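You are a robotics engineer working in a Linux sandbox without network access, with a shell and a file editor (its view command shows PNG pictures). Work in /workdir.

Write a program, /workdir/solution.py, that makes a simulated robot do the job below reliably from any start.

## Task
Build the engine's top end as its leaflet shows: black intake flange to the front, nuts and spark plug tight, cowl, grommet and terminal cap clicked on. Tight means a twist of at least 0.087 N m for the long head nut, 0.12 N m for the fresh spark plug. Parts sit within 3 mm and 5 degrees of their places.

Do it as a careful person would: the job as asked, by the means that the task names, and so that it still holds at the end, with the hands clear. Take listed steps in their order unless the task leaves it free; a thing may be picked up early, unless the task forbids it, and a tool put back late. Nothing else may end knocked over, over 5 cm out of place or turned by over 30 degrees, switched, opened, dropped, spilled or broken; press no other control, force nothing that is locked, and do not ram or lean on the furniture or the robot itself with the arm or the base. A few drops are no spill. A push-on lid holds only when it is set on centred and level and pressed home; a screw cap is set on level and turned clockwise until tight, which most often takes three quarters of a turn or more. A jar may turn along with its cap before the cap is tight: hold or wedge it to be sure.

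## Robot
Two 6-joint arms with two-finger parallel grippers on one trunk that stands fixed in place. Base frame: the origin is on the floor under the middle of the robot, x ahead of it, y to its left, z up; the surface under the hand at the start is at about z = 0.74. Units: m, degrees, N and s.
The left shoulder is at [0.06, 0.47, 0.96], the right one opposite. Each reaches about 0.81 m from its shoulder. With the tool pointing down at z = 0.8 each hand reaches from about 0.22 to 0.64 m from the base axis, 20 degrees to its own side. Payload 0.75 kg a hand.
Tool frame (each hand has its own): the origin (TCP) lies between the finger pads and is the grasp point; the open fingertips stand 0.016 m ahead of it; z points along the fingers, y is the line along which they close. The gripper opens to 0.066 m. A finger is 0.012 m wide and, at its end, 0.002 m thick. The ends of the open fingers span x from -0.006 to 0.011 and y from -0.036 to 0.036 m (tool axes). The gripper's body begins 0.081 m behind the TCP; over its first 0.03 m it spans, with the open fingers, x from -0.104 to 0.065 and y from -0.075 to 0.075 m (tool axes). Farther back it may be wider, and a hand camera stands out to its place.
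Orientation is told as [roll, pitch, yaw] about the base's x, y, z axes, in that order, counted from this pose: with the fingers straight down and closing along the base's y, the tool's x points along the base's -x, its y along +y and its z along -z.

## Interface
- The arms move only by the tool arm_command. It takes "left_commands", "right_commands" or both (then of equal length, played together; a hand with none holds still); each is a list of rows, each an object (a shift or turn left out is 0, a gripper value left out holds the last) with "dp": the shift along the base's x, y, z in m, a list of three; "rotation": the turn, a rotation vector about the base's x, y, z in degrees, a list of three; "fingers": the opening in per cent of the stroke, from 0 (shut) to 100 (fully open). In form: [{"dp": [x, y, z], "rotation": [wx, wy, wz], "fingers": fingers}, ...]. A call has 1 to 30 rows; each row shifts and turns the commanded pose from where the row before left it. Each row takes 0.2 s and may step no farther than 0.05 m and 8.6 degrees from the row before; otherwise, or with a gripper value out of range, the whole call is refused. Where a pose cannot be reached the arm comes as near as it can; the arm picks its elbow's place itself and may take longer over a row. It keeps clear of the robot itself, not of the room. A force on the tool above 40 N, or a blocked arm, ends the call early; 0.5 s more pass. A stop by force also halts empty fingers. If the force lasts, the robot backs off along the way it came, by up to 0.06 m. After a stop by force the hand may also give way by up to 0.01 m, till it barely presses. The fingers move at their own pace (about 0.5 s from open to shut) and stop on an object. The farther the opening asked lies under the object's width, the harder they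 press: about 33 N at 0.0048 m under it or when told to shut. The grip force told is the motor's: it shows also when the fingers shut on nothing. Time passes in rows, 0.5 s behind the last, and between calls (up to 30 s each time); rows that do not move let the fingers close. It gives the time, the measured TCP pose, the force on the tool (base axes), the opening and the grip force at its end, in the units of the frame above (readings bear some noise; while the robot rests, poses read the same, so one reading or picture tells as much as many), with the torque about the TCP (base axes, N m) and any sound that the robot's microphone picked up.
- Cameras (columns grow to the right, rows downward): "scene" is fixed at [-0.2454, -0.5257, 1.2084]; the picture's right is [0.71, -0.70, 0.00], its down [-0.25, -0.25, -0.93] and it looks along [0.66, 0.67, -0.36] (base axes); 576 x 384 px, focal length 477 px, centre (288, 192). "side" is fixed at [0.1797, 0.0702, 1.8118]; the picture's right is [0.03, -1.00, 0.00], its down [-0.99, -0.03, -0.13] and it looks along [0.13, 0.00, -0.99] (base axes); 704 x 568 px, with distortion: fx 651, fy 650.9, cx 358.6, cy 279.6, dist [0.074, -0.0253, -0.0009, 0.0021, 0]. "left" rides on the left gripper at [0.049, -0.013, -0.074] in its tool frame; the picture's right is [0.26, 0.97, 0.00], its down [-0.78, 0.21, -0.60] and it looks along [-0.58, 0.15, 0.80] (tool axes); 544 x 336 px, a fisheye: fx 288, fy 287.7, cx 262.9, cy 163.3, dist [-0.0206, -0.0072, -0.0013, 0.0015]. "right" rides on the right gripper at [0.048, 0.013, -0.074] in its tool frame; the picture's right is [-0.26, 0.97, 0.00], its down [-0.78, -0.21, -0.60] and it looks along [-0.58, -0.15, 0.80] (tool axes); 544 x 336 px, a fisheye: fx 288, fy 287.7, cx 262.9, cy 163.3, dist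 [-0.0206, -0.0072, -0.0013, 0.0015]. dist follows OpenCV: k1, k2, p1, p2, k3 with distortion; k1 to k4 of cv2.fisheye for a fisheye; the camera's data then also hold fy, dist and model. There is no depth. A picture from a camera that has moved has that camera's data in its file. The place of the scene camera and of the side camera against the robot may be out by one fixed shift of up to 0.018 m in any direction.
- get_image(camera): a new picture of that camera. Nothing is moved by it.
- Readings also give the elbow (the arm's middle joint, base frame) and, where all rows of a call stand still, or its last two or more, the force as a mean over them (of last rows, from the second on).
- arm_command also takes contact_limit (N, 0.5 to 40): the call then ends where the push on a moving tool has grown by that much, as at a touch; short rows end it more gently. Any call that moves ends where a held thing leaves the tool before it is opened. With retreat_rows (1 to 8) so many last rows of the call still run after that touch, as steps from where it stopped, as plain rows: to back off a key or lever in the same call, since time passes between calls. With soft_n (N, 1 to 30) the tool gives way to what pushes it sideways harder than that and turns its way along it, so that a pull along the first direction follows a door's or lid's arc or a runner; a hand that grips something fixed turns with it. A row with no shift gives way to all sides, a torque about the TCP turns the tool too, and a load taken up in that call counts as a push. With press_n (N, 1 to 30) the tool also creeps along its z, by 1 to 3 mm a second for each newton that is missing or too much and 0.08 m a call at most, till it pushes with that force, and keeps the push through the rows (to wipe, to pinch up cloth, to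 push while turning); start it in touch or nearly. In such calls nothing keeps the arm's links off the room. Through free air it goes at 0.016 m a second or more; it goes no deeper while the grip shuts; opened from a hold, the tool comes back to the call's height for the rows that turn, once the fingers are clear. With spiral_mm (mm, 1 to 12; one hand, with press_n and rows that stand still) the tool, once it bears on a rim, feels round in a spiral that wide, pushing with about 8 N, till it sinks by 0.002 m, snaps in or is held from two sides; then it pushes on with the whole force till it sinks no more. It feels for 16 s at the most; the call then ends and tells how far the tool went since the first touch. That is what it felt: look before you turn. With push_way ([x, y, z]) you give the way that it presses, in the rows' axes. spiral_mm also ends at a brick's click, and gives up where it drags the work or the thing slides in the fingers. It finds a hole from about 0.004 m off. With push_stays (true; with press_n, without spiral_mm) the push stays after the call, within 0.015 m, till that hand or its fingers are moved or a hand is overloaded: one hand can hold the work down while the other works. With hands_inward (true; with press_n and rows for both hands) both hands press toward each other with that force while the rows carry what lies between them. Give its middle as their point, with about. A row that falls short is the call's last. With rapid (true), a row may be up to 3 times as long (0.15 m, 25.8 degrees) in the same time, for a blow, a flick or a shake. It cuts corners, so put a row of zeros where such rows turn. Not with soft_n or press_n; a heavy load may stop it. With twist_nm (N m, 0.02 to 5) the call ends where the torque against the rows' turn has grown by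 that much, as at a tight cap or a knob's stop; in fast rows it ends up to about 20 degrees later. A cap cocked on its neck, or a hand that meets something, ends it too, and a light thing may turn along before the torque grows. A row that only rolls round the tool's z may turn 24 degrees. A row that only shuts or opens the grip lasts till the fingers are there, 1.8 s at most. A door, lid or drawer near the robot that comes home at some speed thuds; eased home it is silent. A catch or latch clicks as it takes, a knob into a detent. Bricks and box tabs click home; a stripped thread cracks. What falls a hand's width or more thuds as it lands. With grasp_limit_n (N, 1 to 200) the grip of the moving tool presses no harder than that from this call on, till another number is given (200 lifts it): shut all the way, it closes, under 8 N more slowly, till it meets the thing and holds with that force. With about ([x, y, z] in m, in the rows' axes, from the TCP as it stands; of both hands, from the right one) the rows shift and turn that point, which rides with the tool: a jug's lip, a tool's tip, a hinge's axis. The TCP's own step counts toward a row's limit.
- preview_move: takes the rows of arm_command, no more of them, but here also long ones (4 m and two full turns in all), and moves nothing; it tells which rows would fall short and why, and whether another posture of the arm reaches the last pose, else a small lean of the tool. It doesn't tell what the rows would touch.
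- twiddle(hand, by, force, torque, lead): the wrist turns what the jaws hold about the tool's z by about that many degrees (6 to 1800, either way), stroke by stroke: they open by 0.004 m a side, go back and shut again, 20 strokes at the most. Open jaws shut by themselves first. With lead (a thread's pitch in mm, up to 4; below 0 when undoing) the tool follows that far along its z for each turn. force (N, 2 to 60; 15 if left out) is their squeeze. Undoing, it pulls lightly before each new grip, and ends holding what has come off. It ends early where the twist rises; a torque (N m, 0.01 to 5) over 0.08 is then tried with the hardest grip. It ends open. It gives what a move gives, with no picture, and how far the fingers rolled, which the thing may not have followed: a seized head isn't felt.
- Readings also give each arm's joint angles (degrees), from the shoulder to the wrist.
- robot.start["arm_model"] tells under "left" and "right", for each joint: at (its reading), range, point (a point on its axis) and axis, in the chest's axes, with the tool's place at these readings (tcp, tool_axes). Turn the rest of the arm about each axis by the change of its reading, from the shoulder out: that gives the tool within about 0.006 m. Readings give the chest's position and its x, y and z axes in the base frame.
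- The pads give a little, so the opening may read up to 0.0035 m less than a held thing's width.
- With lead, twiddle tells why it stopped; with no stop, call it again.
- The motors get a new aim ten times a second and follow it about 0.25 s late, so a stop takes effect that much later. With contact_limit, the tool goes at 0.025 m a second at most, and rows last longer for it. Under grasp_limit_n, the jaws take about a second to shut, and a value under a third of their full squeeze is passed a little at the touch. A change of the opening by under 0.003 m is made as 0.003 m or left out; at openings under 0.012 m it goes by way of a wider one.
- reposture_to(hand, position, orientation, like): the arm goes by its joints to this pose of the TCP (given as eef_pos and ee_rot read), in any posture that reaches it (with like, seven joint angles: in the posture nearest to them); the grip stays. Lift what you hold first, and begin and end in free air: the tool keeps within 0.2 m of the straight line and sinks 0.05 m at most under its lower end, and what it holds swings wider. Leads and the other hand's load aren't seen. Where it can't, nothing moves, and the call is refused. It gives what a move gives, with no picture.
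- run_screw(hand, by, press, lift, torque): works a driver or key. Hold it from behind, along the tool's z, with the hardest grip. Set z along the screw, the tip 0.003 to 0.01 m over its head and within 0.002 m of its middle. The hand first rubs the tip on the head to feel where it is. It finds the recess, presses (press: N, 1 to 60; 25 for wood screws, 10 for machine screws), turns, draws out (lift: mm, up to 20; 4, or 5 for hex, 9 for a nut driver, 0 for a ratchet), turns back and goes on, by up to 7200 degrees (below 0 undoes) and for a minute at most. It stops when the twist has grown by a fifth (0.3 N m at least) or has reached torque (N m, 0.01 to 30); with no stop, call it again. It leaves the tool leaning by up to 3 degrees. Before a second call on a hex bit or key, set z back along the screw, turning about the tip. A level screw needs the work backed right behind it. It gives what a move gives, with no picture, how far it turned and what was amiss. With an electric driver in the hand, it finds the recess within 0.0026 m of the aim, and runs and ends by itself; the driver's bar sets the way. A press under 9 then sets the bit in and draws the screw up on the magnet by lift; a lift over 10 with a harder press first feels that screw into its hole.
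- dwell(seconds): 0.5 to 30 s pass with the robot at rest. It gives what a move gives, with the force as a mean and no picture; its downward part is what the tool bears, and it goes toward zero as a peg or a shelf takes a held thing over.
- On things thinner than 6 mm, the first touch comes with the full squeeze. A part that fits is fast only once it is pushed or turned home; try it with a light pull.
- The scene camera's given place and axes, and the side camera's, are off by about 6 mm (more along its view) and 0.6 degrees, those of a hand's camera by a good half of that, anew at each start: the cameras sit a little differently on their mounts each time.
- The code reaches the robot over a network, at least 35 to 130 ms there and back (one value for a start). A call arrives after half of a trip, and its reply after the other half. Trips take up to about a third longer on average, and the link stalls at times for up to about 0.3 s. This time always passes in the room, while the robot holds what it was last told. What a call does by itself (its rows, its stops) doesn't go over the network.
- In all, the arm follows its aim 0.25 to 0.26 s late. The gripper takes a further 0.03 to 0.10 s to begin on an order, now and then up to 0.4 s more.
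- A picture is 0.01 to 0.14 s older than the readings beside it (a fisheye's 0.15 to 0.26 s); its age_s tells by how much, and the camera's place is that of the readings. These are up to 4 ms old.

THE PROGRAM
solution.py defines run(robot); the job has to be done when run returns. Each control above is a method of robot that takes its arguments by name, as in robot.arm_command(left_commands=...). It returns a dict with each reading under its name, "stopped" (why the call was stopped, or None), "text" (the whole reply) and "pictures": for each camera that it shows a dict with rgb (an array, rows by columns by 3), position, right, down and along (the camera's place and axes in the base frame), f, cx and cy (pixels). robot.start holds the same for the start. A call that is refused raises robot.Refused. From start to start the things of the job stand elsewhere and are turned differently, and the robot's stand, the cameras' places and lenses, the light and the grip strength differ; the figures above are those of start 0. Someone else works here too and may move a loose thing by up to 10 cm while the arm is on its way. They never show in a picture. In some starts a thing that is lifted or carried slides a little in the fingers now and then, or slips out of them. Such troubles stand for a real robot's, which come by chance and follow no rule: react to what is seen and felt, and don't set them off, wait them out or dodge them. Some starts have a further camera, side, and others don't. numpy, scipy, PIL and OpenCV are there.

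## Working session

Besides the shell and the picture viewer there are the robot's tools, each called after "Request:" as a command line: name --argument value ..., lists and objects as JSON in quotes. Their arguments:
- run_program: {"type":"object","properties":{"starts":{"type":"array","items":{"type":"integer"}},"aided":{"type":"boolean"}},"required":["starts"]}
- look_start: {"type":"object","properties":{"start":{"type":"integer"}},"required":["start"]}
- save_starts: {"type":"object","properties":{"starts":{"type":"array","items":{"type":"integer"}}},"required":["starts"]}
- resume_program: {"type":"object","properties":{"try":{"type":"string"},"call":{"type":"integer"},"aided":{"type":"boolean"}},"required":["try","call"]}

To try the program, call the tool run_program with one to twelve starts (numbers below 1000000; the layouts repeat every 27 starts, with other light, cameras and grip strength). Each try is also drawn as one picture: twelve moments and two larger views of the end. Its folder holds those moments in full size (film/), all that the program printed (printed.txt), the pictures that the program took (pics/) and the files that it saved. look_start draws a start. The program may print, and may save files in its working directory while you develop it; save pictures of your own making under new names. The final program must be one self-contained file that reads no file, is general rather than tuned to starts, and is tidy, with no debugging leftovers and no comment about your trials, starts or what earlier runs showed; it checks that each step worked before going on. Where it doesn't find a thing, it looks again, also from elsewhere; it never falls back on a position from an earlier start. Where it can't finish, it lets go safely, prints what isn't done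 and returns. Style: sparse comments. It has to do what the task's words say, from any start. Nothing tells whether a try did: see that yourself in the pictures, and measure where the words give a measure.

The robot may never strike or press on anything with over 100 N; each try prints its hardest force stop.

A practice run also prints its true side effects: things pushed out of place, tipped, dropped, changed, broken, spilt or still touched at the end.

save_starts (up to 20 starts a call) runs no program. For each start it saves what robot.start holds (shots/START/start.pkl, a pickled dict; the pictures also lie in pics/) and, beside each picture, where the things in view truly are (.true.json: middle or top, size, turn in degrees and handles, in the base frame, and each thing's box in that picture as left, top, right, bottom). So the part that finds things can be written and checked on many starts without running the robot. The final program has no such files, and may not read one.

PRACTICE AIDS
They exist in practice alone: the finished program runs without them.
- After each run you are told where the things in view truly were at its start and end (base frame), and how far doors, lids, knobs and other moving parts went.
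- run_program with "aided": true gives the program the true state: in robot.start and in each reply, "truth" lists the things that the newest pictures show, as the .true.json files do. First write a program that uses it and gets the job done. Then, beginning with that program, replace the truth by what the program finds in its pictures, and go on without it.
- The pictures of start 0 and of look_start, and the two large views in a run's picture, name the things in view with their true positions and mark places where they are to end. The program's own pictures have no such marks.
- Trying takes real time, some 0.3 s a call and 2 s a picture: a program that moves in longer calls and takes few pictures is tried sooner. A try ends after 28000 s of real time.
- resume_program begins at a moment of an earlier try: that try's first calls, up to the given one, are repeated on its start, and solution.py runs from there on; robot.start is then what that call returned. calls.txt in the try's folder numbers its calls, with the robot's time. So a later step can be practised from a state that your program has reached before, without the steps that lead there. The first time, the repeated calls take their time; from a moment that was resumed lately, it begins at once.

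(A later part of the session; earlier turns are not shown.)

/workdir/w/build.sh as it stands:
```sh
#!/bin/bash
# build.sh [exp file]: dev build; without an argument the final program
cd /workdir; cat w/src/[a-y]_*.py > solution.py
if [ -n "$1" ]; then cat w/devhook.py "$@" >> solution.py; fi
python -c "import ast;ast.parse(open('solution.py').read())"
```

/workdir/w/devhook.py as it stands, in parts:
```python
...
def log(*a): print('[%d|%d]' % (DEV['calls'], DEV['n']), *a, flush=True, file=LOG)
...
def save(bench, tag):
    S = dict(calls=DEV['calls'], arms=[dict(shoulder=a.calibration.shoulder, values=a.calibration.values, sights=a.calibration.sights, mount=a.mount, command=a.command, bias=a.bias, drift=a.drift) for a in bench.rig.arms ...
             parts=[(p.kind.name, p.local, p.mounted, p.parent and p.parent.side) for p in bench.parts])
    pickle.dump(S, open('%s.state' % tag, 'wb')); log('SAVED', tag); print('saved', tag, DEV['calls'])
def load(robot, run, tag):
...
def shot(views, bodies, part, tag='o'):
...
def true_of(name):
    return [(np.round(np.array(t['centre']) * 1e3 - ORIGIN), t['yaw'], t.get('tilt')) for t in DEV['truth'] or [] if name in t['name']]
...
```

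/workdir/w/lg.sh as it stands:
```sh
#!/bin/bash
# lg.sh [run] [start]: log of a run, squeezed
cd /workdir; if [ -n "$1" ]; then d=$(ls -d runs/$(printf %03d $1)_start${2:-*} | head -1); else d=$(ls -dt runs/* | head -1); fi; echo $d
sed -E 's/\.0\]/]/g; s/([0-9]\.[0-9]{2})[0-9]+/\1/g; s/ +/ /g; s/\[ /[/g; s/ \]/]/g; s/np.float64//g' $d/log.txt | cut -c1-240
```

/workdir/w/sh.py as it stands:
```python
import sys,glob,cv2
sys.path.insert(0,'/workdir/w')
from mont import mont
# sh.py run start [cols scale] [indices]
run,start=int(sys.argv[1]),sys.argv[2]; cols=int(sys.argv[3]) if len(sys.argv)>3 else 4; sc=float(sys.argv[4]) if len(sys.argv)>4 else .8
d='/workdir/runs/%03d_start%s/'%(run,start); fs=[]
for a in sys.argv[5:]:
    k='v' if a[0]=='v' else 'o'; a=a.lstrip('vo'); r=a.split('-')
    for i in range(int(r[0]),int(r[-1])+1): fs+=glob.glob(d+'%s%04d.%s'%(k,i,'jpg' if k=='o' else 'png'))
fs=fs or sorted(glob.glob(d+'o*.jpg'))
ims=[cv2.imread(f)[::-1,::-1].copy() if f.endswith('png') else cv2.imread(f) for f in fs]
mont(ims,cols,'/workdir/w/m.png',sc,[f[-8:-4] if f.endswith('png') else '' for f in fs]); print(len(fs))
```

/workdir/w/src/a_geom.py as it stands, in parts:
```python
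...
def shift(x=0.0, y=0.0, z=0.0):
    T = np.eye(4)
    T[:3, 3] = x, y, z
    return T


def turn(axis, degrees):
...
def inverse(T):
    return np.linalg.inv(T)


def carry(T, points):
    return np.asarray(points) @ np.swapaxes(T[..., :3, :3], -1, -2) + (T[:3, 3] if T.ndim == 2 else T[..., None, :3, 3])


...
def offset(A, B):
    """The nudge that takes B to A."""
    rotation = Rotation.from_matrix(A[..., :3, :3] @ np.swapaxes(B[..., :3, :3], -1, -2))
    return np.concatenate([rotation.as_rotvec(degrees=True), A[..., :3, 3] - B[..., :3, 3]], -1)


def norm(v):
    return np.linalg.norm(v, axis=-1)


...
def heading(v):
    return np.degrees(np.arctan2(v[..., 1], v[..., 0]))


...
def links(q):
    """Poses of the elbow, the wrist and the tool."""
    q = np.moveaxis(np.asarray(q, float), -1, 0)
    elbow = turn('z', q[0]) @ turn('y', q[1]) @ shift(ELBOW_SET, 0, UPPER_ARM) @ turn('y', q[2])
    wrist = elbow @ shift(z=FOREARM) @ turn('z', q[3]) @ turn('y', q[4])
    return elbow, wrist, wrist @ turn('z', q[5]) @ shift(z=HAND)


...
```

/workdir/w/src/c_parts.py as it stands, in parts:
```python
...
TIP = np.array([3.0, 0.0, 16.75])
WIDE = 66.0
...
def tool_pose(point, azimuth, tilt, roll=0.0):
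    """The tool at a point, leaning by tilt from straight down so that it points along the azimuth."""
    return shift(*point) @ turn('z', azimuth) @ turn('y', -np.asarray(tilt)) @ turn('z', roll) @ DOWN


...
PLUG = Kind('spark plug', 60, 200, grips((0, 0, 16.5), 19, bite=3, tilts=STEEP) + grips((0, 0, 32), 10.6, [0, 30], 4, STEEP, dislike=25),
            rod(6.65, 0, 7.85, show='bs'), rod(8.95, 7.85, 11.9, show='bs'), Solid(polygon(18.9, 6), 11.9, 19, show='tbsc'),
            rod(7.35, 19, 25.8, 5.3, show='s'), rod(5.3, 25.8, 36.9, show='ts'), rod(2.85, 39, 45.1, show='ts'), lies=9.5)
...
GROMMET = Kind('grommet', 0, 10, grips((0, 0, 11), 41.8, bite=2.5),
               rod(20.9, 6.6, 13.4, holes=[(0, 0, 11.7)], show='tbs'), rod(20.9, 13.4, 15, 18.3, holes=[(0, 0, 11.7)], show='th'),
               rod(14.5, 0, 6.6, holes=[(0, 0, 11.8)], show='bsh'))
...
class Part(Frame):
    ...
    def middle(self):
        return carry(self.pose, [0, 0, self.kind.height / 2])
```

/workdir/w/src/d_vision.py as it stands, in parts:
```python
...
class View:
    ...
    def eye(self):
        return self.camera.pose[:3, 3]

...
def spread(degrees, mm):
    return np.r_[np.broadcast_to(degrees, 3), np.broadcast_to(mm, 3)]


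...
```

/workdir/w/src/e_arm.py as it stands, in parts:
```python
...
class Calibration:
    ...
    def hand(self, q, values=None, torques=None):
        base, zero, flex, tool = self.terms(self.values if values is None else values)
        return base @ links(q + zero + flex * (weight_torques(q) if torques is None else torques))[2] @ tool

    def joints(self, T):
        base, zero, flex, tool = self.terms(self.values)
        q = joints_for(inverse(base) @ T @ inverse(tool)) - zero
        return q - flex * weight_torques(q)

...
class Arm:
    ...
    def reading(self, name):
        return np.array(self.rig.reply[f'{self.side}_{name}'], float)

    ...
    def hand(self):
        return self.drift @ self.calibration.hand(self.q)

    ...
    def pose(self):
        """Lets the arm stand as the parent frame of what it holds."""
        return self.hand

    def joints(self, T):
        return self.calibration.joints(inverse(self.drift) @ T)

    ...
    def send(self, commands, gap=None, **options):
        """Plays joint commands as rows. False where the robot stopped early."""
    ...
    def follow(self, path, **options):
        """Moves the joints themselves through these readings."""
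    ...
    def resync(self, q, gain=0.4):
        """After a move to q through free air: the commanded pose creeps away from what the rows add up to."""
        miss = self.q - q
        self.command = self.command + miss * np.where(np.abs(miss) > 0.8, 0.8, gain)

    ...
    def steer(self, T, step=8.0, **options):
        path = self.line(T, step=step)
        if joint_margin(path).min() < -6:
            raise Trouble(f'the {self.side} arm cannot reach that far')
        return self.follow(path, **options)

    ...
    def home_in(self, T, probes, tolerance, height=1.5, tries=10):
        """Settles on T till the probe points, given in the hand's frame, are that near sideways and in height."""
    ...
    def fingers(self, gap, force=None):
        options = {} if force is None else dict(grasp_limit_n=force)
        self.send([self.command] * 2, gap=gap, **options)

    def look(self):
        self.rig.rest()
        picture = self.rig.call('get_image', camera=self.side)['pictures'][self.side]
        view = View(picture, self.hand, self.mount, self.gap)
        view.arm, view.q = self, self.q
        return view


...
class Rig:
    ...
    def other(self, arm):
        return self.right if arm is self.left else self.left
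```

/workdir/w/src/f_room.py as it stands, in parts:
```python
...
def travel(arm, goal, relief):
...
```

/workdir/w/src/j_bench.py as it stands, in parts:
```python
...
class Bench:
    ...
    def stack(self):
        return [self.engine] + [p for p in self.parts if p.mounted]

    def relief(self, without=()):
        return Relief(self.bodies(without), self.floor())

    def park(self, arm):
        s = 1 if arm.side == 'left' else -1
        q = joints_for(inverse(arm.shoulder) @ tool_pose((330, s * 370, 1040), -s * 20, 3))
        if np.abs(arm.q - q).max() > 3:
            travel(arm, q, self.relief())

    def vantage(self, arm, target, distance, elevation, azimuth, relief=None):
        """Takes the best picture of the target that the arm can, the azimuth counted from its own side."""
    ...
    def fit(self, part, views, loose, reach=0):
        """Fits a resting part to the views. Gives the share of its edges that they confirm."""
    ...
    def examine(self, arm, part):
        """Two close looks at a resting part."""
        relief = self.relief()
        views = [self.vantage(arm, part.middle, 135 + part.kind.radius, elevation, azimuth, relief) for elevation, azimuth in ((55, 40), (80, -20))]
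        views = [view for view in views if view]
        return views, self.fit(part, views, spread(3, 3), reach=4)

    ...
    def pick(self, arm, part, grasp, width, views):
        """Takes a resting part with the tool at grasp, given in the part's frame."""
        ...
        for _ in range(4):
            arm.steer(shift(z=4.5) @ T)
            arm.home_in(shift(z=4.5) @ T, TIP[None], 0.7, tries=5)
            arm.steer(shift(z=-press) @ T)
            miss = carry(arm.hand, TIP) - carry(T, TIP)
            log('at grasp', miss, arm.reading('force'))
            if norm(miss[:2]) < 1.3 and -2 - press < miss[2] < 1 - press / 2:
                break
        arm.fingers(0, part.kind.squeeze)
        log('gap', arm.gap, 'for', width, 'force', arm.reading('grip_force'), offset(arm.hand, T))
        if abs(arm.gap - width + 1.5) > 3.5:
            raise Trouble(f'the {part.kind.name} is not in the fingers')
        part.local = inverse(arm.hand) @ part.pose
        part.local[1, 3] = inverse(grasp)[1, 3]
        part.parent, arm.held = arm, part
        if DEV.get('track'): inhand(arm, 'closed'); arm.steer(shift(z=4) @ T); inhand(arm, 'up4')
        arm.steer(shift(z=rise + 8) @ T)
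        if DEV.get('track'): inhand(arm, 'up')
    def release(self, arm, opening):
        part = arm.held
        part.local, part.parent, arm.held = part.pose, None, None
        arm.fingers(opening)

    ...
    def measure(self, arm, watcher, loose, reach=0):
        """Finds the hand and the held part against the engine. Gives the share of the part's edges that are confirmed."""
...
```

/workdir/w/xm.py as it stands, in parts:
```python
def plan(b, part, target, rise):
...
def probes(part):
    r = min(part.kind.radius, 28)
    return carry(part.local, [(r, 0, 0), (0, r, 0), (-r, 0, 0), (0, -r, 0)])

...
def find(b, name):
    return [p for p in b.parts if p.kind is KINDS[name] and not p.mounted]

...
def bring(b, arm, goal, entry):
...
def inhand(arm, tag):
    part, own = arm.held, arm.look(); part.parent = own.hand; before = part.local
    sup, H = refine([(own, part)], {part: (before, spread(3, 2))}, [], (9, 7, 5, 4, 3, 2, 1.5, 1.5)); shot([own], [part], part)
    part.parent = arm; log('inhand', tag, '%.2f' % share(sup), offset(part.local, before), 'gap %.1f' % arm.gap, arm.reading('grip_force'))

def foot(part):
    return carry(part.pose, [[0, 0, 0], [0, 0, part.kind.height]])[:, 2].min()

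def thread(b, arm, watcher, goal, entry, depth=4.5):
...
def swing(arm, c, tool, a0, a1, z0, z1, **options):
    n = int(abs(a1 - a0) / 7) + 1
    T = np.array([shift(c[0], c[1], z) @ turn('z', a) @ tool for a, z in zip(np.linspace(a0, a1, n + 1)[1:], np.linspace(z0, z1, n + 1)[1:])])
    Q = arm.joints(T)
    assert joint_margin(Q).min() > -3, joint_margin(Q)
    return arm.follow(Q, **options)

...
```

View /workdir/w/m.png

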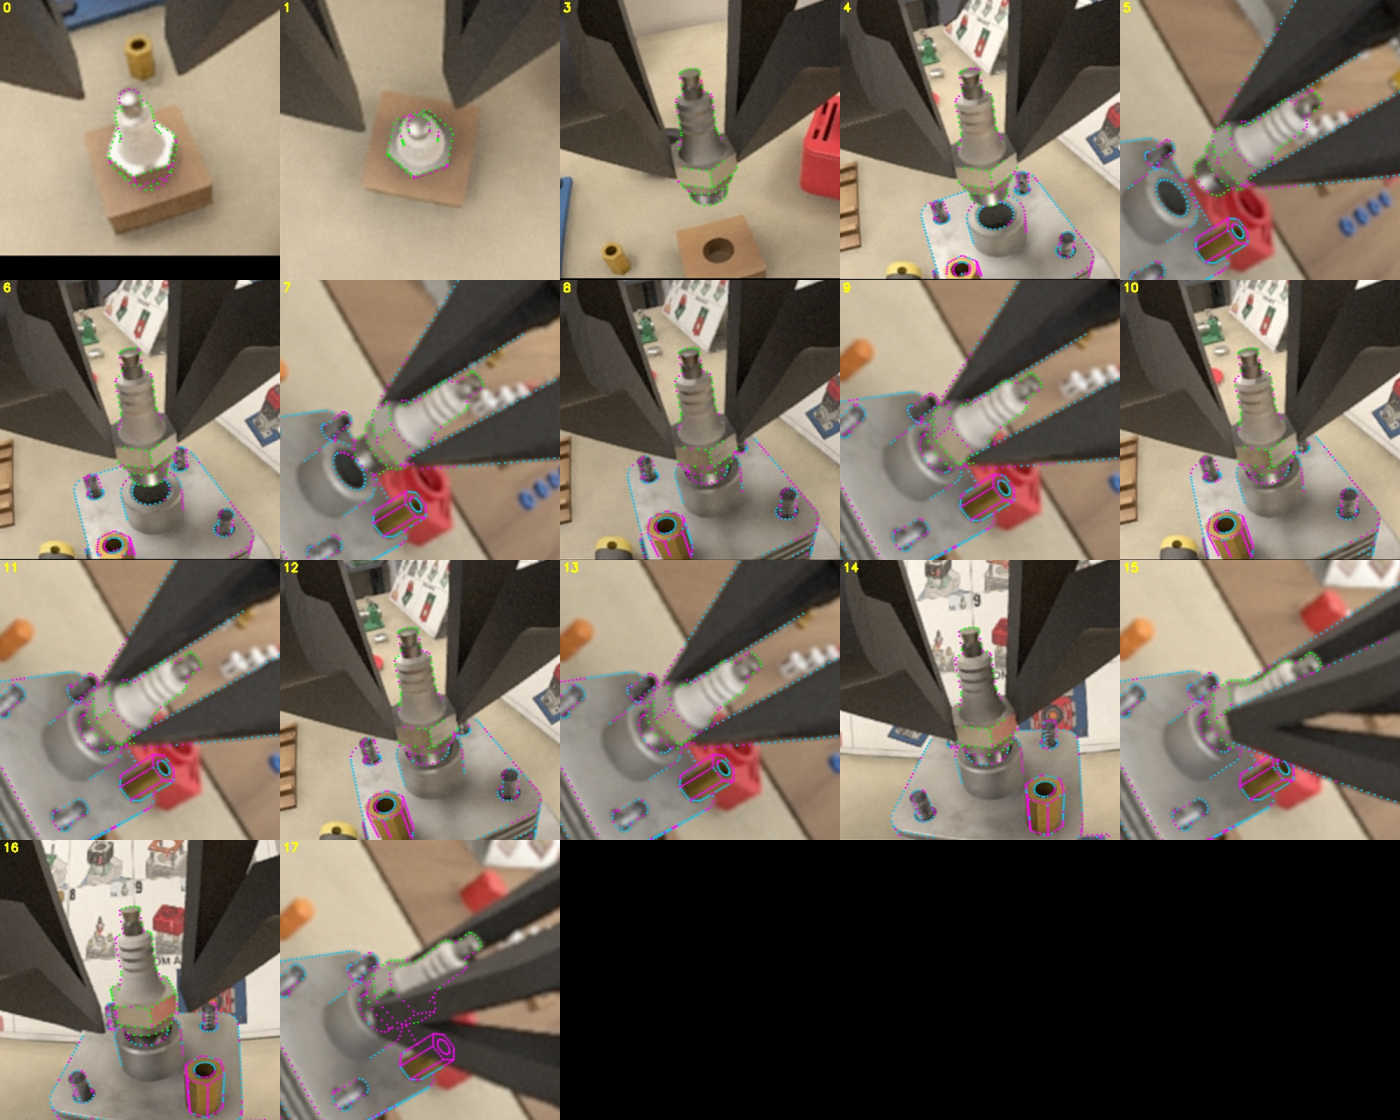

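```bash
cd /workdir; cat >> w/xm.py <<'E'

def stroke(arm, c, tool, a1, z, dz, opening, squeeze, span=60):
    arm.send([arm.command], gap=opening)
    swing(arm, c, tool, a1, a1 + span, z, z)
    arm.resync(arm.joints(shift(*c, z) @ turn('z', a1 + span) @ tool))
    arm.send([arm.command], gap=0, grasp_limit_n=squeeze); g = [arm.gap]; m = []
    for a, e in ((a1 + span, a1 + 30), (a1 + 30, a1)):
        swing(arm, c, tool, a, e, z, z - dz / 2); z -= dz / 2; g.append(arm.gap); m.append(arm.reading('torque')[2])
    return np.array(g), np.array(m)

def fetch2(b, name, target, entry):
    part = find(b, name)[0]
    for k in range(3):
        arm, grasp, width, goal = plan(b, part, target, entry + 20 - target[2, 3])
        b.park(b.rig.other(arm))
        views, support = b.examine(arm, part); log('examine', support); shot(views, [part], part)
        travel(arm, arm.calibration.joints(shift(z=45) @ part.pose @ grasp), b.relief()); arm.look()
        t = true_of(name); log(t, part.middle)
        if t and norm(t[0][0][:2] - part.middle[:2]) < 5: break
        b.vantage(arm, part.middle, 280, 80, 0); t = true_of(name)[0]
        part.local = shift(*t[0]) @ turn('z', t[1] + 90) @ shift(z=-part.kind.height / 2)
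    b.pick(arm, part, grasp, width, views); inhand(arm, 'up')
    return arm, part, goal

PUSH = []
def push(b, arm, watcher, goal, steps, name):
    part = arm.held; T = shift(z=foot(part) - goal[2, 3]) @ goal @ inverse(part.local)
    for d in steps:
        ok = arm.follow([arm.joints(shift(z=-d) @ T)])
        PUSH.append((arm.side, arm.command, arm.q, arm.reading('force'), arm.reading('torque')))
        log('push', d, offset(part.pose, goal), arm.reading('force'), arm.reading('torque'), arm.gap)
        if arm.reading('force')[2] > 29 or not ok: break
    pickle.dump(PUSH, open('push.pkl', 'wb'))
    b.measure(arm, watcher, spread(3, 2), reach=3); log('pushed', offset(part.pose, goal), foot(part), true_of(name))
    arm.follow([arm.joints(shift(z=foot(part) - goal[2, 3]) @ goal @ inverse(part.local))])
    log('relaxed', offset(part.pose, goal), arm.reading('force'))
E
cat > w/x12.py <<'E'
def run(robot):
    b = load(robot, 31, 'plugon'); arm = b.rig.right; c = np.zeros(2); watcher = b.rig.left
    part = [p for p in b.parts if p.kind is PLUG][0]
    tool = tool_pose((0, 0, 16.5), 0, 24) @ shift(*[0, 0, 3] - TIP)
    a1 = heading(part.pose[:2, 0]); z = foot(part); stalls = 0
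    for k in range(45):
        g, m = stroke(arm, c, tool, a1, z, .2, 29, 12 + 6 * stalls); z = max(z - .2, 151.5)
        stalls += g[1:].max() > 19.2
        if k % 3 == 0 or stalls:
            watcher.look(); t = true_of('plug'); z = t[0][0][2] - 22.5
        log(k, g, m, t)
        if stalls > 4: break
    arm.fingers(34); arm.steer(shift(z=45) @ arm.hand); arm.fingers(WIDE)
    part.local = shift(0, 0, z) @ turn('z', t[0][1] + 90)
    views = [arm.look(), watcher.look()]; log('check', b.fit(part, views, spread(3, 1), reach=2), offset(part.pose, np.eye(4))); shot(views, b.stack(), part); save(b, 'plug')
    for name, seat, entry, top in (('cowl', 135, 146.5, 198), ('grommet', 171, 178, 198), ('cap', 175, 197, 198)):
        try:
            arm, part, goal = fetch2(b, name, shift(z=seat), top)
            watcher, up = bring(b, arm, goal, top); save(b, 'over' + name)
            if entry < top - 5:
                arm.steer(up(entry + 7) @ inverse(part.local)); b.measure(arm, watcher, spread(1, 1))
            log(thread(b, arm, watcher, goal, entry))
            push(b, arm, watcher, goal, range(3, 60, 3), name)
            b.release(arm, min(WIDE, arm.gap + 10)); part.mounted = True
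            arm.steer(shift(z=45) @ arm.hand); arm.fingers(WIDE)
            views = [arm.look(), watcher.look()]; log('check', b.fit(part, views, spread(3, 1), reach=2), offset(part.pose, goal), foot(part), true_of(name)); shot(views, b.stack(), part); save(b, name)
        except Exception:
            log(traceback.format_exc()); return
E
w/build.sh w/xm.py w/x12.py
```

```text
(no output)
```

Request:
resume_program --try "031_start0" --call 948 --aided true

```text
start 0: the program ran to its end; ended at 1628 s after 273 calls; force stops 0; side effects: top end grommet is still touched; picture: runs/032_start0/film.png
truly, at the start (base frame, m): base gasket middle [0.305, 0.3, 0.756], turned -90.0 degrees; cylinder barrel middle [0.309, 0.404, 0.764], turned -166.0 degrees; copper head gasket middle [0.304, 0.21, 0.756], turned -88.0 degrees; cylinder head middle [0.531, 0.213, 0.754], turned 114.0 degrees; head washer middle [0.281, -0.141, 0.747], turned -85.0 degrees; head washer middle [0.285, -0.173, 0.756], turned -90.0 degrees; head washer middle [0.284, -0.205, 0.747], turned -88.0 degrees; head washer middle [0.285, -0.251, 0.751], turned -88.0 degrees; long head nut middle [0.427, -0.07, 0.748], turned -81.0 degrees; long head nut middle [0.264, -0.065, 0.748], turned -127.0 degrees; long head nut middle [0.351, -0.142, 0.748], turned -102.0 degrees; long head nut middle [0.319, -0.155, 0.748], turned -92.0 degrees; fresh spark plug middle [0.415, -0.12, 0.767], turned -90.0 degrees; red cowl middle [0.45, -0.223, 0.761], turned 48.0 degrees; cowl grommet middle [0.507, -0.106, 0.747], turned -97.0 degrees; terminal cap middle [0.56, -0.138, 0.756], turned -68.0 degrees
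truly, at the end (base frame, m): base gasket middle [0.441, 0.03, 0.823], turned 90.0 degrees; cylinder barrel middle [0.437, 0.03, 0.848], turned -91.0 degrees; cylinder head middle [0.44, 0.03, 0.887], turned 89.0 degrees; head washer middle [0.281, -0.141, 0.747], turned -85.0 degrees; head washer middle [0.285, -0.173, 0.756], turned -90.0 degrees; head washer middle [0.284, -0.205, 0.747], turned -88.0 degrees; head washer middle [0.285, -0.251, 0.751], turned -88.0 degrees; long head nut middle [0.427, -0.07, 0.748], turned -81.0 degrees; long head nut middle [0.264, -0.065, 0.748], turned -127.0 degrees; long head nut middle [0.319, -0.155, 0.748], turned -92.0 degrees; fresh spark plug middle [0.44, 0.03, 0.915], turned -8.0 degrees; red cowl middle [0.44, 0.03, 0.898], turned 90.0 degrees; cowl grommet middle [0.507, -0.104, 0.748], turned -97.0 degrees; terminal cap middle [0.56, -0.138, 0.756], turned -68.0 degrees; yellow nut driver middle [0.346, 0.012, 0.755], turned -103.0 degrees; top end leaflet middle [0.699, 0.136, 0.873], turned -86.0 degrees
saved plug 1120
saved overcowl 1152
saved cowl 1202
```

```bash
cd /workdir; w/lg.sh | grep -v measure | cut -c1-200
```

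```text
runs/032_start0
[955|1] 0 [18.2 18.2 18.2] [0. 0.04] [(array([0., 0., 180.]), -126.0, 0)]
[960|1] 1 [18.2 18.2 18.2] [0.01 0.07] [(array([0., 0., 180.]), -126.0, 0)]
[965|1] 2 [18.2 18.2 18.2] [-0.02 0.05] [(array([0., 0., 180.]), -126.0, 0)]
[972|2] 3 [18.2 18.2 18.2] [0.03 0.07] [(array([0., 0., 179.]), 53.0, 0)]
[977|2] 4 [18.2 18.2 18.2] [0.03 0.07] [(array([0., 0., 179.]), 53.0, 0)]
[982|2] 5 [18.2 18.2 18.2] [0.02 0.03] [(array([0., 0., 179.]), 53.0, 0)]
[989|3] 6 [18.2 18.2 18.2] [0.01 0.05] [(array([0., 0., 179.]), -126.0, 0)]
[994|3] 7 [18.2 18.2 18.2] [0.04 0.08] [(array([0., 0., 179.]), -126.0, 0)]
[999|3] 8 [18.2 18.2 18.2] [0.03 0.02] [(array([0., 0., 179.]), -126.0, 0)]
[1006|4] 9 [18.2 18.2 18.2] [0.04 0.03] [(array([0., 0., 178.]), 53.0, 0)]
[1011|4] 10 [18.2 18.2 18.2] [0.01 0.07] [(array([0., 0., 178.]), 53.0, 0)]
[1016|4] 11 [18.2 18.2 18.2] [0.01 0.02] [(array([0., 0., 178.]), 53.0, 0)]
[1023|5] 12 [18.2 18.2 18.2] [0.01 0.03] [(array([0., 0., 177.]), -127.0, 0)]
[1028|5] 13 [18.2 18.2 18.2] [-0.02 0.06] [(array([0., 0., 177.]), -127.0, 0)]
[1033|5] 14 [18.2 18.2 18.2] [0.06 0.03] [(array([0., 0., 177.]), -127.0, 0)]
[1040|6] 15 [18.2 18.2 18.2] [0. 0.03] [(array([0., 0., 177.]), 53.0, 0)]
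[1045|6] 16 [18.2 18.2 18.2] [0.04 0.05] [(array([0., 0., 177.]), 53.0, 0)]
[1050|6] 17 [18.2 18.2 18.2] [0.01 0.05] [(array([0., 0., 177.]), 53.0, 0)]
[1057|7] 18 [18.2 18.2 18.2] [-0.01 0.04] [(array([0., 0., 176.]), -127.0, 0)]
[1062|7] 19 [18.2 18.2 18.2] [-0.01 0.07] [(array([0., 0., 176.]), -127.0, 0)]
[1067|7] 20 [18.2 18.2 18.2] [0.01 0.04] [(array([0., 0., 176.]), -127.0, 0)]
[1074|8] 21 [18.2 18.2 18.2] [0.01 0.09] [(array([0., 0., 176.]), 53.0, 0)]
[1079|8] 22 [18.2 18.2 18.5] [0. 0.22] [(array([0., 0., 176.]), 53.0, 0)]
[1086|9] 23 [18.5 20.5 18.5] [0.03 0.25] [(array([0., 0., 175.]), -1.0, 0)]
[1093|10] 24 [18.5 20.3 17.8] [0.09 0.05] [(array([0., 0., 175.]), -8.0, 0)]
[1100|11] 25 [17.6 20.3 17.8] [0.16 0.07] [(array([0., 0., 175.]), -8.0, 0)]
[1107|12] 26 [17.6 20.2 17.6] [0.25 0.13] [(array([0., 0., 175.]), -8.0, 0)]
[1114|13] 27 [17.6 20.2 17.6] [0.24 0.04] [(array([0., 0., 175.]), -8.0, 0)]
[1120|15] check 0.64 [0.75 -0.86 82.16 -0.15 0.5 152.84]
[1120|15] SAVED plug
[1120|15] plan left 0 inf inf 3.75 27.0 tilt 59.99
[1120|15] plan right 57 12.43 2.72 0.70 9.0 tilt 30.00
[1127|17] examine 0.84
[1130|18] [(array([10., -253., 21.]), 48.0, 0), (array([67., -136., 7.]), -97.0, 0)] [10.1 -253.22 20.72]
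[1134|19] last look 0.84 [-0.01 0.04 0.04 0.06 0.03 -0.23]
[1139|19] at grasp [0.39 0.5 -0.01] [-0.3 -1.4 1.]
[1140|19] gap 36.7 for 37.6 force 32.9 [0.08 -0.25 0.19 0.22 0.95 -0.23]
[1143|20] inhand up 0.82 [-0.21 -0.35 0.09 -0.2 0.06 -0.05] gap 36.7 32.4
[1143|20] watch [200. 10. -79.21 0.] 44.14
[1148|22] sup 0.71 [-0.27 0.44 0.19 -1.63 -0.9 75.53]
[1152|24] sup 0.69 [-0.01 -0.31 0.16 0.74 0.99 69.32]
[1152|24] SAVED overcowl
[1168|28] TRY [0.15 0.09 0.17 -0.95 0.71 1.78] [0.53 -0.53 0.91 -0.46 3.51 0.82] [-0.11 -0.23 -3.98 -0.97 2.77 -0.43] [-0.6 -1.2 7.5]
[1179|30] TRY [0.35 0.1 -0.01 0.34 0.23 1.81] [0.35 0.09 0.13 -0.12 0.25 -4.48] [-0.05 -0.12 -0.37 -0.06 0.23 -5.45] [0.6 0.4 1.3]
[1179|30] True
[1180|30] push 3 [-0.13 0.3 -0.26 -0.16 -0.42 2.3] [-0.8 -0.1 2.2] [-0.12 -0.04 -0.04] 36.7
[1181|30] push 6 [-0.08 -0.06 0.21 0.12 -0.09 2.11] [0.5 2.3 -0.3] [0.05 0.07 0.01] 36.7
[1182|30] push 9 [0.25 -0.55 0.06 0.9 0.61 2.09] [-2.4 -1.9 10.] [-0.15 0.2 -0.05] 36.7
[1183|30] push 12 [0.33 -0.5 0.21 0.96 0.71 1.92] [-4.6 -5.7 11.7] [-0.24 0.02 -0.08] 36.7
[1184|30] push 15 [0.46 -0.54 0.15 1.42 1.01 1.83] [-5. -5. 10.5] [-0.23 0.05 -0.06] 36.7
[1185|30] push 18 [0.7 -0.74 0.28 1.87 1.71 1.45] [-5.3 -6.5 15.1] [-0.2 0.2 -0.06] 36.7
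[1186|30] push 21 [0.82 -0.91 0.27 2.57 1.98 1.46] [-6.4 -8.1 16.2] [-0.18 0.2 -0.06] 36.5
[1187|30] push 24 [0.97 -1.29 0.18 2.81 2.14 1.34] [-7. -8.8 18.5] [-0.14 0.17 -0.03] 36.5
[1188|30] SOUND {} ['heard: snap']
[1188|30] push 27 [0.97 -1.29 0.28 2.81 2.15 1.05] [-10.3 -11.5 17.9] [-0.2 0.09 0.04] 36.5
[1189|30] push 30 [1.1 -1.32 0.32 3.38 2.56 0.27] [-10. -13.1 20.1] [-0.24 0.21 0.05] 36.5
[1190|30] push 33 [1.28 -1.44 0.25 3.84 2.99 -0.02] [-11.7 -12.9 22.9] [-0.25 0.27 0.06] 36.5
[1191|30] push 36 [1.39 -1.61 0.24 4.14 3.26 -0.11] [-12. -16.4 25.6] [-0.28 0.31 0.08] 36.5
[1192|30] push 39 [1.56 -1.86 0.21 4.54 3.66 -0.21] [-13.9 -16.8 30.1] [-0.33 0.35 0.04] 36.5
[1195|32] pushed [1.29 0.37 0.24 0.8 2.01 1.11] 136.10 [(array([1., 1., 159.]), 90.0, 2), (array([67., -136., 7.]), -97.0, 0)]
[1196|32] relaxed [0.29 0.17 -0.05 -0.91 -0.25 0.87] [-2.9 -5.6 1.2]
[1202|34] check 0.82 [0.26 -0.27 -0.05 -0.4 -0.02 1.28] 136.28 [(array([0., 0., 158.]), 90.0, 0), (array([67., -136., 7.]), -97.0, 0)]
[1202|34] SAVED cowl
[1202|34] plan left 18 1063.86 1047.31 2.14 14.39 tilt 48.00
[1202|34] plan right 14 7.43 0.08 0.15 7.19 tilt 24.00
[1209|36] examine 0.89
[1212|37] [(array([67., -136., 7.]), -97.0, 0)] [67.52 -135.72 6.5]
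[1216|38] last look 0.89 [-0.01 0.02 0. -0.13 0.14 -0.39]
[1220|38] at grasp [-0.28 -0.28 -0.09] [-1.6 -1.7 1.1]
[1221|38] gap 33.09 for 41.8 force 7.3 [-0.18 -0.28 0.56 -0.36 1.82 -0.27]
[1221|38] Traceback (most recent call last):
 File "solution.py", line 1404, in run
 arm, part, goal = fetch2(b, name, shift(z=seat), top)
 ~~~~~~^^^^^^^^^^^^^^^^^^^^^^^^^^^^^
 File "solution.py", line 1372, in fetch2
 b.pick(arm, part, grasp, width, views); inhand(arm, 'up')
 ~~~~~~^^^^^^^^^^^^^^^^^^^^^^^^^^^^^^^^
 File "solution.py", line 1119, in pick
 raise Trouble(f'the {part.kind.name} is not in the fingers')
<run_path>.Trouble: the grommet is not in the fingers
```

```bash
cd /workdir; cat > w/k1.py <<'E'
exec(open('/workdir/w/dev.py').read())
P=pickle.load(open('runs/032_start0/push.pkl','rb'))
def jac(q):
    T=links(q)[2]; return np.array([offset(links(q+1e-3*e)[2],T)/1e-3 for e in np.eye(6)]).T
for s,c,q,F,M in P:
    J=jac(q); tau=J[:3].T@M+np.degrees(J[3:].T@F)/1e3
    print(q-c,tau)
print(q)
E
python w/k1.py; grep -n "heard" -r runs/032_start0/calls.txt | head; python w/sh.py 32 0 5 0.7 13-14 19-21 26-38
```

```text
[ 0.02  0.94 -0.85  0.05  0.4   0.21] [ 0.33 -1.29 -0.67 -0.09 -0.04 -0.03]
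[ 0.04  2.56 -0.75  0.55  0.27 -0.13] [ 0.62  0.13 -0.38  0.2  -0.4   0.03]
[ 0.13  0.31 -0.51  0.06 -0.1   0.01] [ 0.45 -5.96 -3.06 -0.16 -0.23  0.03]
[ 0.07  0.15 -0.76 -0.19  0.21 -0.24] [ 0.1  -6.94 -2.77 -0.42  0.37 -0.03]
[ 0.04  0.03 -1.07 -0.19  0.52 -0.46] [ 0.59 -6.19 -2.37 -0.24  0.39 -0.04]
[ 0.03 -0.2  -1.07  0.47  0.39 -0.59] [ 0.18 -8.99 -3.82 -0.36  0.25  0.02]
[ 0.02 -0.36 -1.28  0.42  0.58 -0.63] [ 0.13 -9.65 -3.84 -0.37  0.45  0.03]
[-0.27 -0.71 -1.07 -0.01  0.44 -0.27] [  0.2  -11.12  -4.6   -0.46   0.31   0.01]
[ 0.09 -0.88 -1.29 -0.38  0.79 -0.54] [  0.93 -10.62  -3.43  -0.32   1.    -0.1 ]
[ 0.04 -0.98 -1.51 -0.24  0.95 -0.73] [  0.18 -11.87  -3.94  -0.48   1.12  -0.09]
[ 0.04 -1.16 -1.63 -0.25  1.05 -0.69] [  1.12 -13.58  -4.84  -0.34   0.93  -0.08]
[ 0.06 -1.39 -1.71 -0.33  1.19 -0.66] [ -0.02 -15.15  -5.16  -0.64   1.29  -0.1 ]
[ 0.1  -1.66 -1.68 -0.52  1.17 -0.53] [  0.75 -17.89  -6.59  -0.62   1.07  -0.07]
[ 57.34  38.23  63.92 -17.56  46.74  29.54]
15
```

View /workdir/w/m.png

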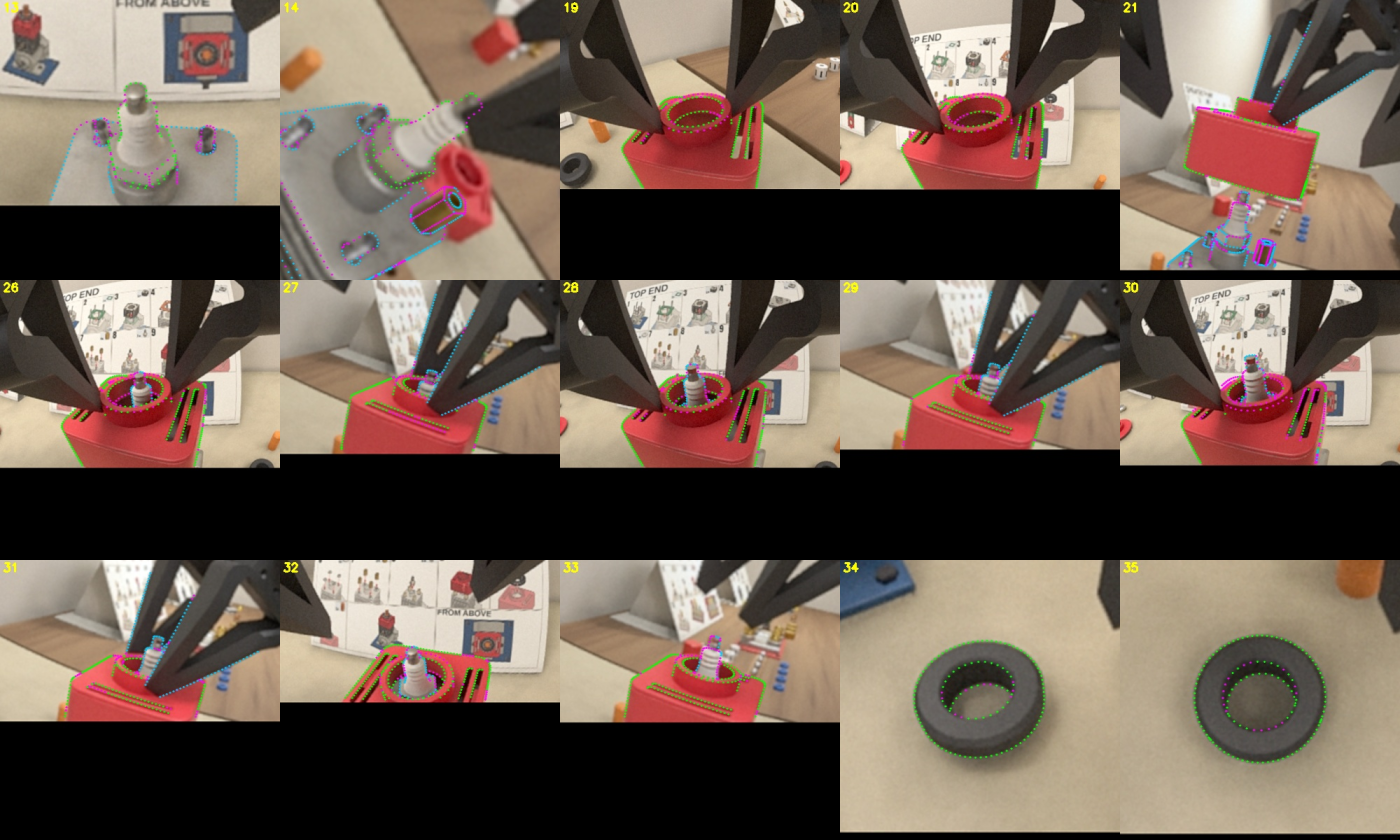

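```bash
cd /workdir; cat >> w/xm.py <<'E'

GIVE = np.array([0.3, 0.28, 0.45, 1.3, 1.2, 1.5])
def shove(arm, point, force):
    q = arm.q; here = carry(arm.hand, point)
    J = (carry(arm.drift @ arm.calibration.hand(q + 0.01 * np.eye(6)), [point])[:, 0] - here) / np.radians(0.01) / 1000
    return arm.send([arm.command + GIVE * (J @ force)])

def press(arm, point, top=33):
    for k in range(14):
        F = arm.reading('force')
        if F[2] > top: break
        ok = shove(arm, point, np.r_[0.4 * F[:2], -4.0])
        log('press', carry(arm.hand, point), arm.reading('force'), arm.reading('torque'), arm.gap)
        if not ok or 'snap' in arm.rig.reply['text'] or 'click' in arm.rig.reply['text']: log('HEARD')
        if not ok: break
E
python - <<'E'
p='/workdir/w/src/j_bench.py'; s=open(p).read()
s=s.replace("        arm.fingers(0, part.kind.squeeze)\n","        arm.fingers(width - 3.5 if part.kind is GROMMET else 0, part.kind.squeeze)\n")
open(p,'w').write(s)
E
cat > w/x12.py <<'E'
def run(robot):
    b = load(robot, 32, 'cowl')
    try:
        arm, part, goal = fetch2(b, 'grommet', shift(z=172.6), 198)
        watcher, up = bring(b, arm, goal, 198); save(b, 'overgrommet')
        arm.steer(up(179.2 + 7) @ inverse(part.local)); b.measure(arm, watcher, spread(1, 1))
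        arm.home_in(up(179.2 + 2.5) @ inverse(part.local), probes(part), 0.5, 1.2, tries=8)
        arm.steer(shift(z=179.2 - 2 - foot(part)) @ arm.hand, step=10); log('down', offset(part.pose, goal), arm.reading('force'))
        b.measure(arm, watcher, spread(3, 2), reach=2); log('down', offset(part.pose, goal), true_of('grommet'))
        tool = arm.hand
        b.release(arm, 54); part.mounted = True
        views = [arm.look(), watcher.look()]; log('check', b.fit(part, views, spread(3, 2), reach=2), offset(part.pose, goal), foot(part), true_of('grommet')); shot(views, b.stack(), part); save(b, 'grommetset')
        corner = TIP + [4.7, 0, 0]; T = shift(*part.pose[:3, 3] + [0, 0, 15] - carry(tool, corner)) @ tool
        arm.steer(shift(z=10) @ T); arm.fingers(27.5); arm.home_in(shift(z=4) @ T, corner[None], 0.7); arm.steer(shift(z=-1) @ T); log(carry(arm.hand, corner), arm.reading('force'))
        press(arm, corner)
        views = [arm.look(), watcher.look()]; shot(views, b.stack(), part)
        arm.steer(shift(z=40) @ T); arm.fingers(WIDE)
        views = [arm.look(), watcher.look()]; log('check', b.fit(part, views, spread(3, 3), reach=4), offset(part.pose, goal), foot(part), true_of('grommet')); shot(views, b.stack(), part); save(b, 'grommet')
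    except Exception:
        log(traceback.format_exc()); return
    try:
        arm, part, goal = fetch2(b, 'cap', shift(z=175), 198)
        watcher, up = bring(b, arm, goal, 198); save(b, 'overcap')
        log(thread(b, arm, watcher, goal, 198, 7))
        for k in range(8):
            arm.steer(shift(z=foot(part) - 4 - goal[2, 3]) @ goal @ inverse(part.local)); log('down', offset(part.pose, goal), arm.reading('force'))
            if arm.reading('force')[2] > 4: break
        press(arm, carry(part.local, [0, 0, 23]))
        b.measure(arm, watcher, spread(3, 3), reach=3); log('pushed', offset(part.pose, goal), foot(part), true_of('cap'))
        arm.steer(shift(z=foot(part) - goal[2, 3]) @ goal @ inverse(part.local)); log('relaxed', offset(part.pose, goal), arm.reading('force'))
        b.release(arm, 30); part.mounted = True
        arm.steer(shift(z=30) @ arm.hand); arm.fingers(WIDE)
        views = [arm.look(), watcher.look()]; log('check', b.fit(part, views, spread(3, 1), reach=2), offset(part.pose, goal), foot(part), true_of('cap')); shot(views, b.stack(), part); save(b, 'cap')
    except Exception:
        log(traceback.format_exc()); return
E
w/build.sh w/xm.py w/x12.py
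```

```text
(no output)
```

Request:
resume_program --try "032_start0" --call 1202 --aided true

```text
start 0: the program ran to its end; ended at 1771 s after 153 calls; force stops 1, the hardest at 41 N; side effects: none; picture: runs/033_start0/film.png
truly, at the start (base frame, m): base gasket middle [0.305, 0.3, 0.756], turned -90.0 degrees; cylinder barrel middle [0.309, 0.404, 0.764], turned -166.0 degrees; copper head gasket middle [0.304, 0.21, 0.756], turned -88.0 degrees; cylinder head middle [0.531, 0.213, 0.754], turned 114.0 degrees; head washer middle [0.281, -0.141, 0.747], turned -85.0 degrees; head washer middle [0.285, -0.173, 0.756], turned -90.0 degrees; head washer middle [0.284, -0.205, 0.747], turned -88.0 degrees; head washer middle [0.285, -0.251, 0.751], turned -88.0 degrees; long head nut middle [0.427, -0.07, 0.748], turned -81.0 degrees; long head nut middle [0.264, -0.065, 0.748], turned -127.0 degrees; long head nut middle [0.351, -0.142, 0.748], turned -102.0 degrees; long head nut middle [0.319, -0.155, 0.748], turned -92.0 degrees; fresh spark plug middle [0.415, -0.12, 0.767], turned -90.0 degrees; red cowl middle [0.45, -0.223, 0.761], turned 48.0 degrees; cowl grommet middle [0.507, -0.106, 0.747], turned -97.0 degrees; terminal cap middle [0.56, -0.138, 0.756], turned -68.0 degrees
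truly, at the end (base frame, m): base gasket middle [0.441, 0.03, 0.823], turned 90.0 degrees; cylinder barrel middle [0.437, 0.03, 0.848], turned -91.0 degrees; cylinder head middle [0.44, 0.03, 0.887], turned 90.0 degrees; head washer middle [0.281, -0.141, 0.747], turned -85.0 degrees; head washer middle [0.285, -0.173, 0.756], turned -90.0 degrees; head washer middle [0.284, -0.205, 0.747], turned -88.0 degrees; long head nut middle [0.427, -0.07, 0.748], turned -81.0 degrees; long head nut middle [0.264, -0.065, 0.748], turned -127.0 degrees; long head nut middle [0.42, 0.01, 0.895], turned 12.0 degrees; long head nut middle [0.319, -0.155, 0.748], turned -92.0 degrees; red cowl middle [0.44, 0.03, 0.898], turned 90.0 degrees; cowl grommet middle [0.44, 0.03, 0.921], turned -75.0 degrees; terminal cap middle [0.44, 0.03, 0.938], turned -46.0 degrees; yellow nut driver middle [0.346, 0.012, 0.755], turned -103.0 degrees; top end leaflet middle [0.699, 0.136, 0.873], turned -86.0 degrees; spool cover middle [0.43, 0.46, 0.75], turned -90.0 degrees
saved overgrommet 1245
saved grommetset 1262
saved grommet 1279
saved overcap 1322
saved cap 1355
```

```bash
cd /workdir; w/lg.sh | cut -c1-200; python w/sh.py 33 0 6 0.6 4-50
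```

```text
runs/033_start0
[1202|0] plan left 18 1063.85 1047.31 2.13 14.39 tilt 48.00
[1202|0] plan right 14 7.43 0.08 0.15 7.19 tilt 24.00
[1209|2] examine 0.92
[1212|3] [(array([67., -136., 7.]), -97.0, 0)] [67.69 -135.73 6.62]
[1216|4] last look 0.90 [-0.01 0.03 0. 0.01 0.12 -0.32]
[1220|4] at grasp [-0.14 -2.2 -1.91] [-0.1 -0.5 1.5]
[1222|4] at grasp [-1.16 -0.95 -2.67] [-1.5 -1.3 1.3]
[1228|4] at grasp [1.24 0.74 2.08] [-0.3 -0.2 0.7]
[1232|4] at grasp [0.52 -0.13 0.35] [-2.1 -1.9 1.]
[1233|4] gap 37.40 for 41.8 force 2.9 [0.13 -0.36 0.39 0.25 2.44 0.73]
[1236|5] inhand up 0.70 [-0.57 -3.19 0.06 -4.72 -0.52 4.42] gap 37.4 2.6
[1236|5] watch [200. 20. -94.21 0.] 42.92
[1241|7] measure [[0.5, 106], [0.0, 0], [0.44, 109], [0.0, 0], [0.87, 108]] hand [-0.04 -0.13 0.09 -1.04 -0. 0.] grip [-0.38 2.65 -0.03 1.91 0.41 -3.72] gap 37.40
[1241|7] sup 0.46 [-2.09 2.01 0.19 -3.72 -2.43 40.42]
[1245|9] measure [[0.47, 106], [0.0, 0], [0.46, 109], [0.0, 0], [0.83, 109]] hand [0.11 -0.14 -0.02 -0.02 -0.1 -0.48] grip [0.01 0.14 0.01 0.21 0.12 -0.37] gap 37.40
[1245|9] sup 0.46 [-0.43 -0.38 0.16 -0.69 -0.71 30.74]
[1245|9] SAVED overgrommet
[1249|11] measure [[0.78, 104], [0.0, 0], [0.75, 113], [0.0, 0], [0.69, 110]] hand [-0.14 -0.09 -0.13 0.37 0.19 -0.12] grip [0.98 -0.13 -0.4 0.25 -0.15 -0.3] gap 40.09
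[1255|11] down [-0.1 -0.59 0.28 0.64 -0.07 3.16] [1.7 2.1 3.]
[1258|13] measure [[0.8, 100], [0.0, 0], [0.79, 98], [0.0, 0], [0.79, 110]] hand [0.15 0.24 -0.21 -0.11 0.06 0.18] grip [0.28 0.1 0.33 -0.06 0.04 0.13] gap 40.09
[1258|13] down [-0.26 -0.31 -0.33 -0. -0.2 3.24] [(array([0., -1., 184.]), -75.0, 1)]
[1262|15] check 0.84 [0.19 -0.17 -0.57 -0.26 -0.29 2.9] 175.50 [(array([0., -1., 184.]), -75.0, 0)]
[1262|15] SAVED grommetset
[1266|15] [0.24 -0.21 191.51] [-2.7 -3.9 4.5]
[1267|15] SOUND {} ['heard: snap']
[1267|15] press [-0.67 -0.74 189.85] [-0.1 -0.7 9.7] [0.11 -0.15 -0.03] 27.5
[1267|15] HEARD
[1268|15] SOUND {} ['heard: snap']
[1268|15] press [-0.89 -0.87 189.14] [4.9 5. 14.3] [0.21 -0.13 -0.03] 27.40
[1268|15] HEARD
[1269|15] press [-0.73 -0.76 189.03] [2.2 4.6 23.1] [0.01 0.12 0.03] 27.40
[1270|15] press [-0.67 -0.62 188.92] [1.6 1.2 31.7] [0.16 0.1 0.07] 27.40
[1271|15] press [-0.67 -0.62 188.92] [3.1 3.2 33.9] [0.07 0.08 0.02] 27.40
[1279|19] check 0.87 [0.26 0.22 -1.03 -0.68 -0.38 1.65] 174.24 [(array([0., 0., 181.]), -75.0, 0)]
[1279|19] SAVED grommet
[1279|19] plan left 0 inf inf inf 48.6 tilt 107.99
[1279|19] plan right 22 7.43 0.08 0.15 7.19 tilt 24.00
[1286|21] examine 0.78
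[1289|22] [(array([120., -168., 16.]), -68.0, 0)] [120.19 -167.87 16.35]
[1293|23] last look 0.77 [-0. -0.02 0. 0. 0.05 -0.2]
[1300|23] at grasp [-1.73 -0.14 -2.13] [-1.9 -1.9 1.3]
[1303|23] at grasp [-1.04 -1.34 -1.77] [-3.3 -2.2 1.8]
[1306|23] at grasp [-1.18 -1.63 -2.16] [-4.2 -1.3 2.3]
[1309|23] at grasp [-0.62 0.65 -0.53] [0.3 1.2 1.8]
[1310|23] gap 16.9 for 17.4 force 16.1 [-0.22 0.12 0.09 -1.02 0.52 -2.05]
[1313|24] inhand up 0.86 [-0.14 -0.27 -0.21 -0.52 -0.05 -0.77] gap 16.9 15.6
[1313|24] watch [240. 30. -109.21 0.] 41.02
[1318|26] measure [[0.91, 44], [0.0, 0], [0.78, 67], [0.0, 2], [0.61, 107]] hand [0.34 -0.21 0.09 -1.15 -0.87 0.56] grip [-0.28 0.77 -0.29 -0.05 0.03 0.72] gap 16.9
[1318|26] sup 0.82 [-0.26 0.36 0.56 -2.3 0.1 37.64]
[1322|28] measure [[0.89, 44], [0.0, 0], [0.79, 68], [0.0, 2], [0.69, 107]] hand [0.15 -0.11 0.08 0.06 -0.11 -0.07] grip [-0.13 0.12 0.07 0.09 0.06 0.04] gap 16.9
[1322|28] sup 0.83 [0.33 -0.13 -0.02 1.37 -1.24 32.28]
[1322|28] SAVED overcap
[1334|30] measure [[0.69, 45], [0.0, 0], [0.61, 67], [0.0, 2], [0.7, 108]] hand [0.05 -0.3 -0.03 -0.23 -0.01 -0.26] grip [-0.82 -0.57 0.32 -0.3 0.38 0.05] gap 16.9
[1334|30] TRY [-0.23 0.3 0.18 -0.77 0.5 -2.14] [-0.28 0.22 0.21 -0.97 0.77 -4.66] [0.71 0.39 0.24 -1.2 1.23 -4.83] [4.4 6.2 0.7]
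[1334|30] True
[1335|30] down [-0.23 0.2 0.13 -0.61 -0.5 11.61] [-3.6 -4.8 0.]
[1336|30] down [-0.29 -0.08 0.07 -0.47 0.04 8.96] [4.6 6.6 1.5]
[1337|30] down [-0.1 -0.19 0.26 -0.19 0.05 8.89] [4.2 7. 2.]
[1338|30] down [0.11 0. -0.03 -0.17 0.17 8.83] [-4.1 -4.8 3.]
[1339|30] down [0.07 -0.08 0.03 -0.13 0.14 8.72] [-3.3 -3.7 4.7]
[1340|30] SOUND {} ['heard: snap']
[1340|30] press [-0.77 -0.41 205.49] [0. 0.4 13.8] [0.12 0. 0.03] 16.9
[1340|30] HEARD
[1341|30] press [-0.88 -0.49 205.31] [3. 4.6 18.6] [0.18 -0.06 -0.06] 17.1
[1342|30] press [-1.54 -1.96 197.66] [3.8 5.6 19.8] [0.1 0.16 -0.05] 17.3
[1343|30] press [-1.36 -1.83 197.48] [-0.3 -0.3 28.1] [0.19 0.15 0.01] 17.3
[1344|30] press [-1.51 -2.01 197.4] [1.3 1.8 30.5] [0.22 0.03 0.] 17.3
[1345|30] STOP arm_command stopped in row 1 (right hand): the force on the tool passed its limit at 41 N (the readings are from after the stop); the commanded pose is now the measured one []
[1345|30] press [-1.49 -2.01 197.5] [-0.9 -1.5 1.8] [0.05 0.15 0.02] 17.3
[1345|30] HEARD
[1348|32] measure [[0.3, 27], [0.0, 0], [0.37, 52], [0.0, 2], [0.59, 108]] hand [-0.16 0.18 -0.22 0.04 0.3 -0.13] grip [0.26 1.25 0.58 -0.9 -0.21 -1.04] gap 17.3
[1348|32] pushed [-1.71 1.59 -1.28 -1.47 -1.73 0.67] 175.66 [(array([0., 0., 198.]), -46.0, 0)]
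[1349|32] relaxed [-0.31 0.55 -0.62 -1.28 -1.51 1.19] [8.7 10.7 -5.]
[1355|34] check 0.33 [0.64 -0.01 -0.99 -1.6 -1.95 0.64] 175.63 [(array([0., 0., 198.]), -46.0, 0)]
[1355|34] SAVED cap
28
```

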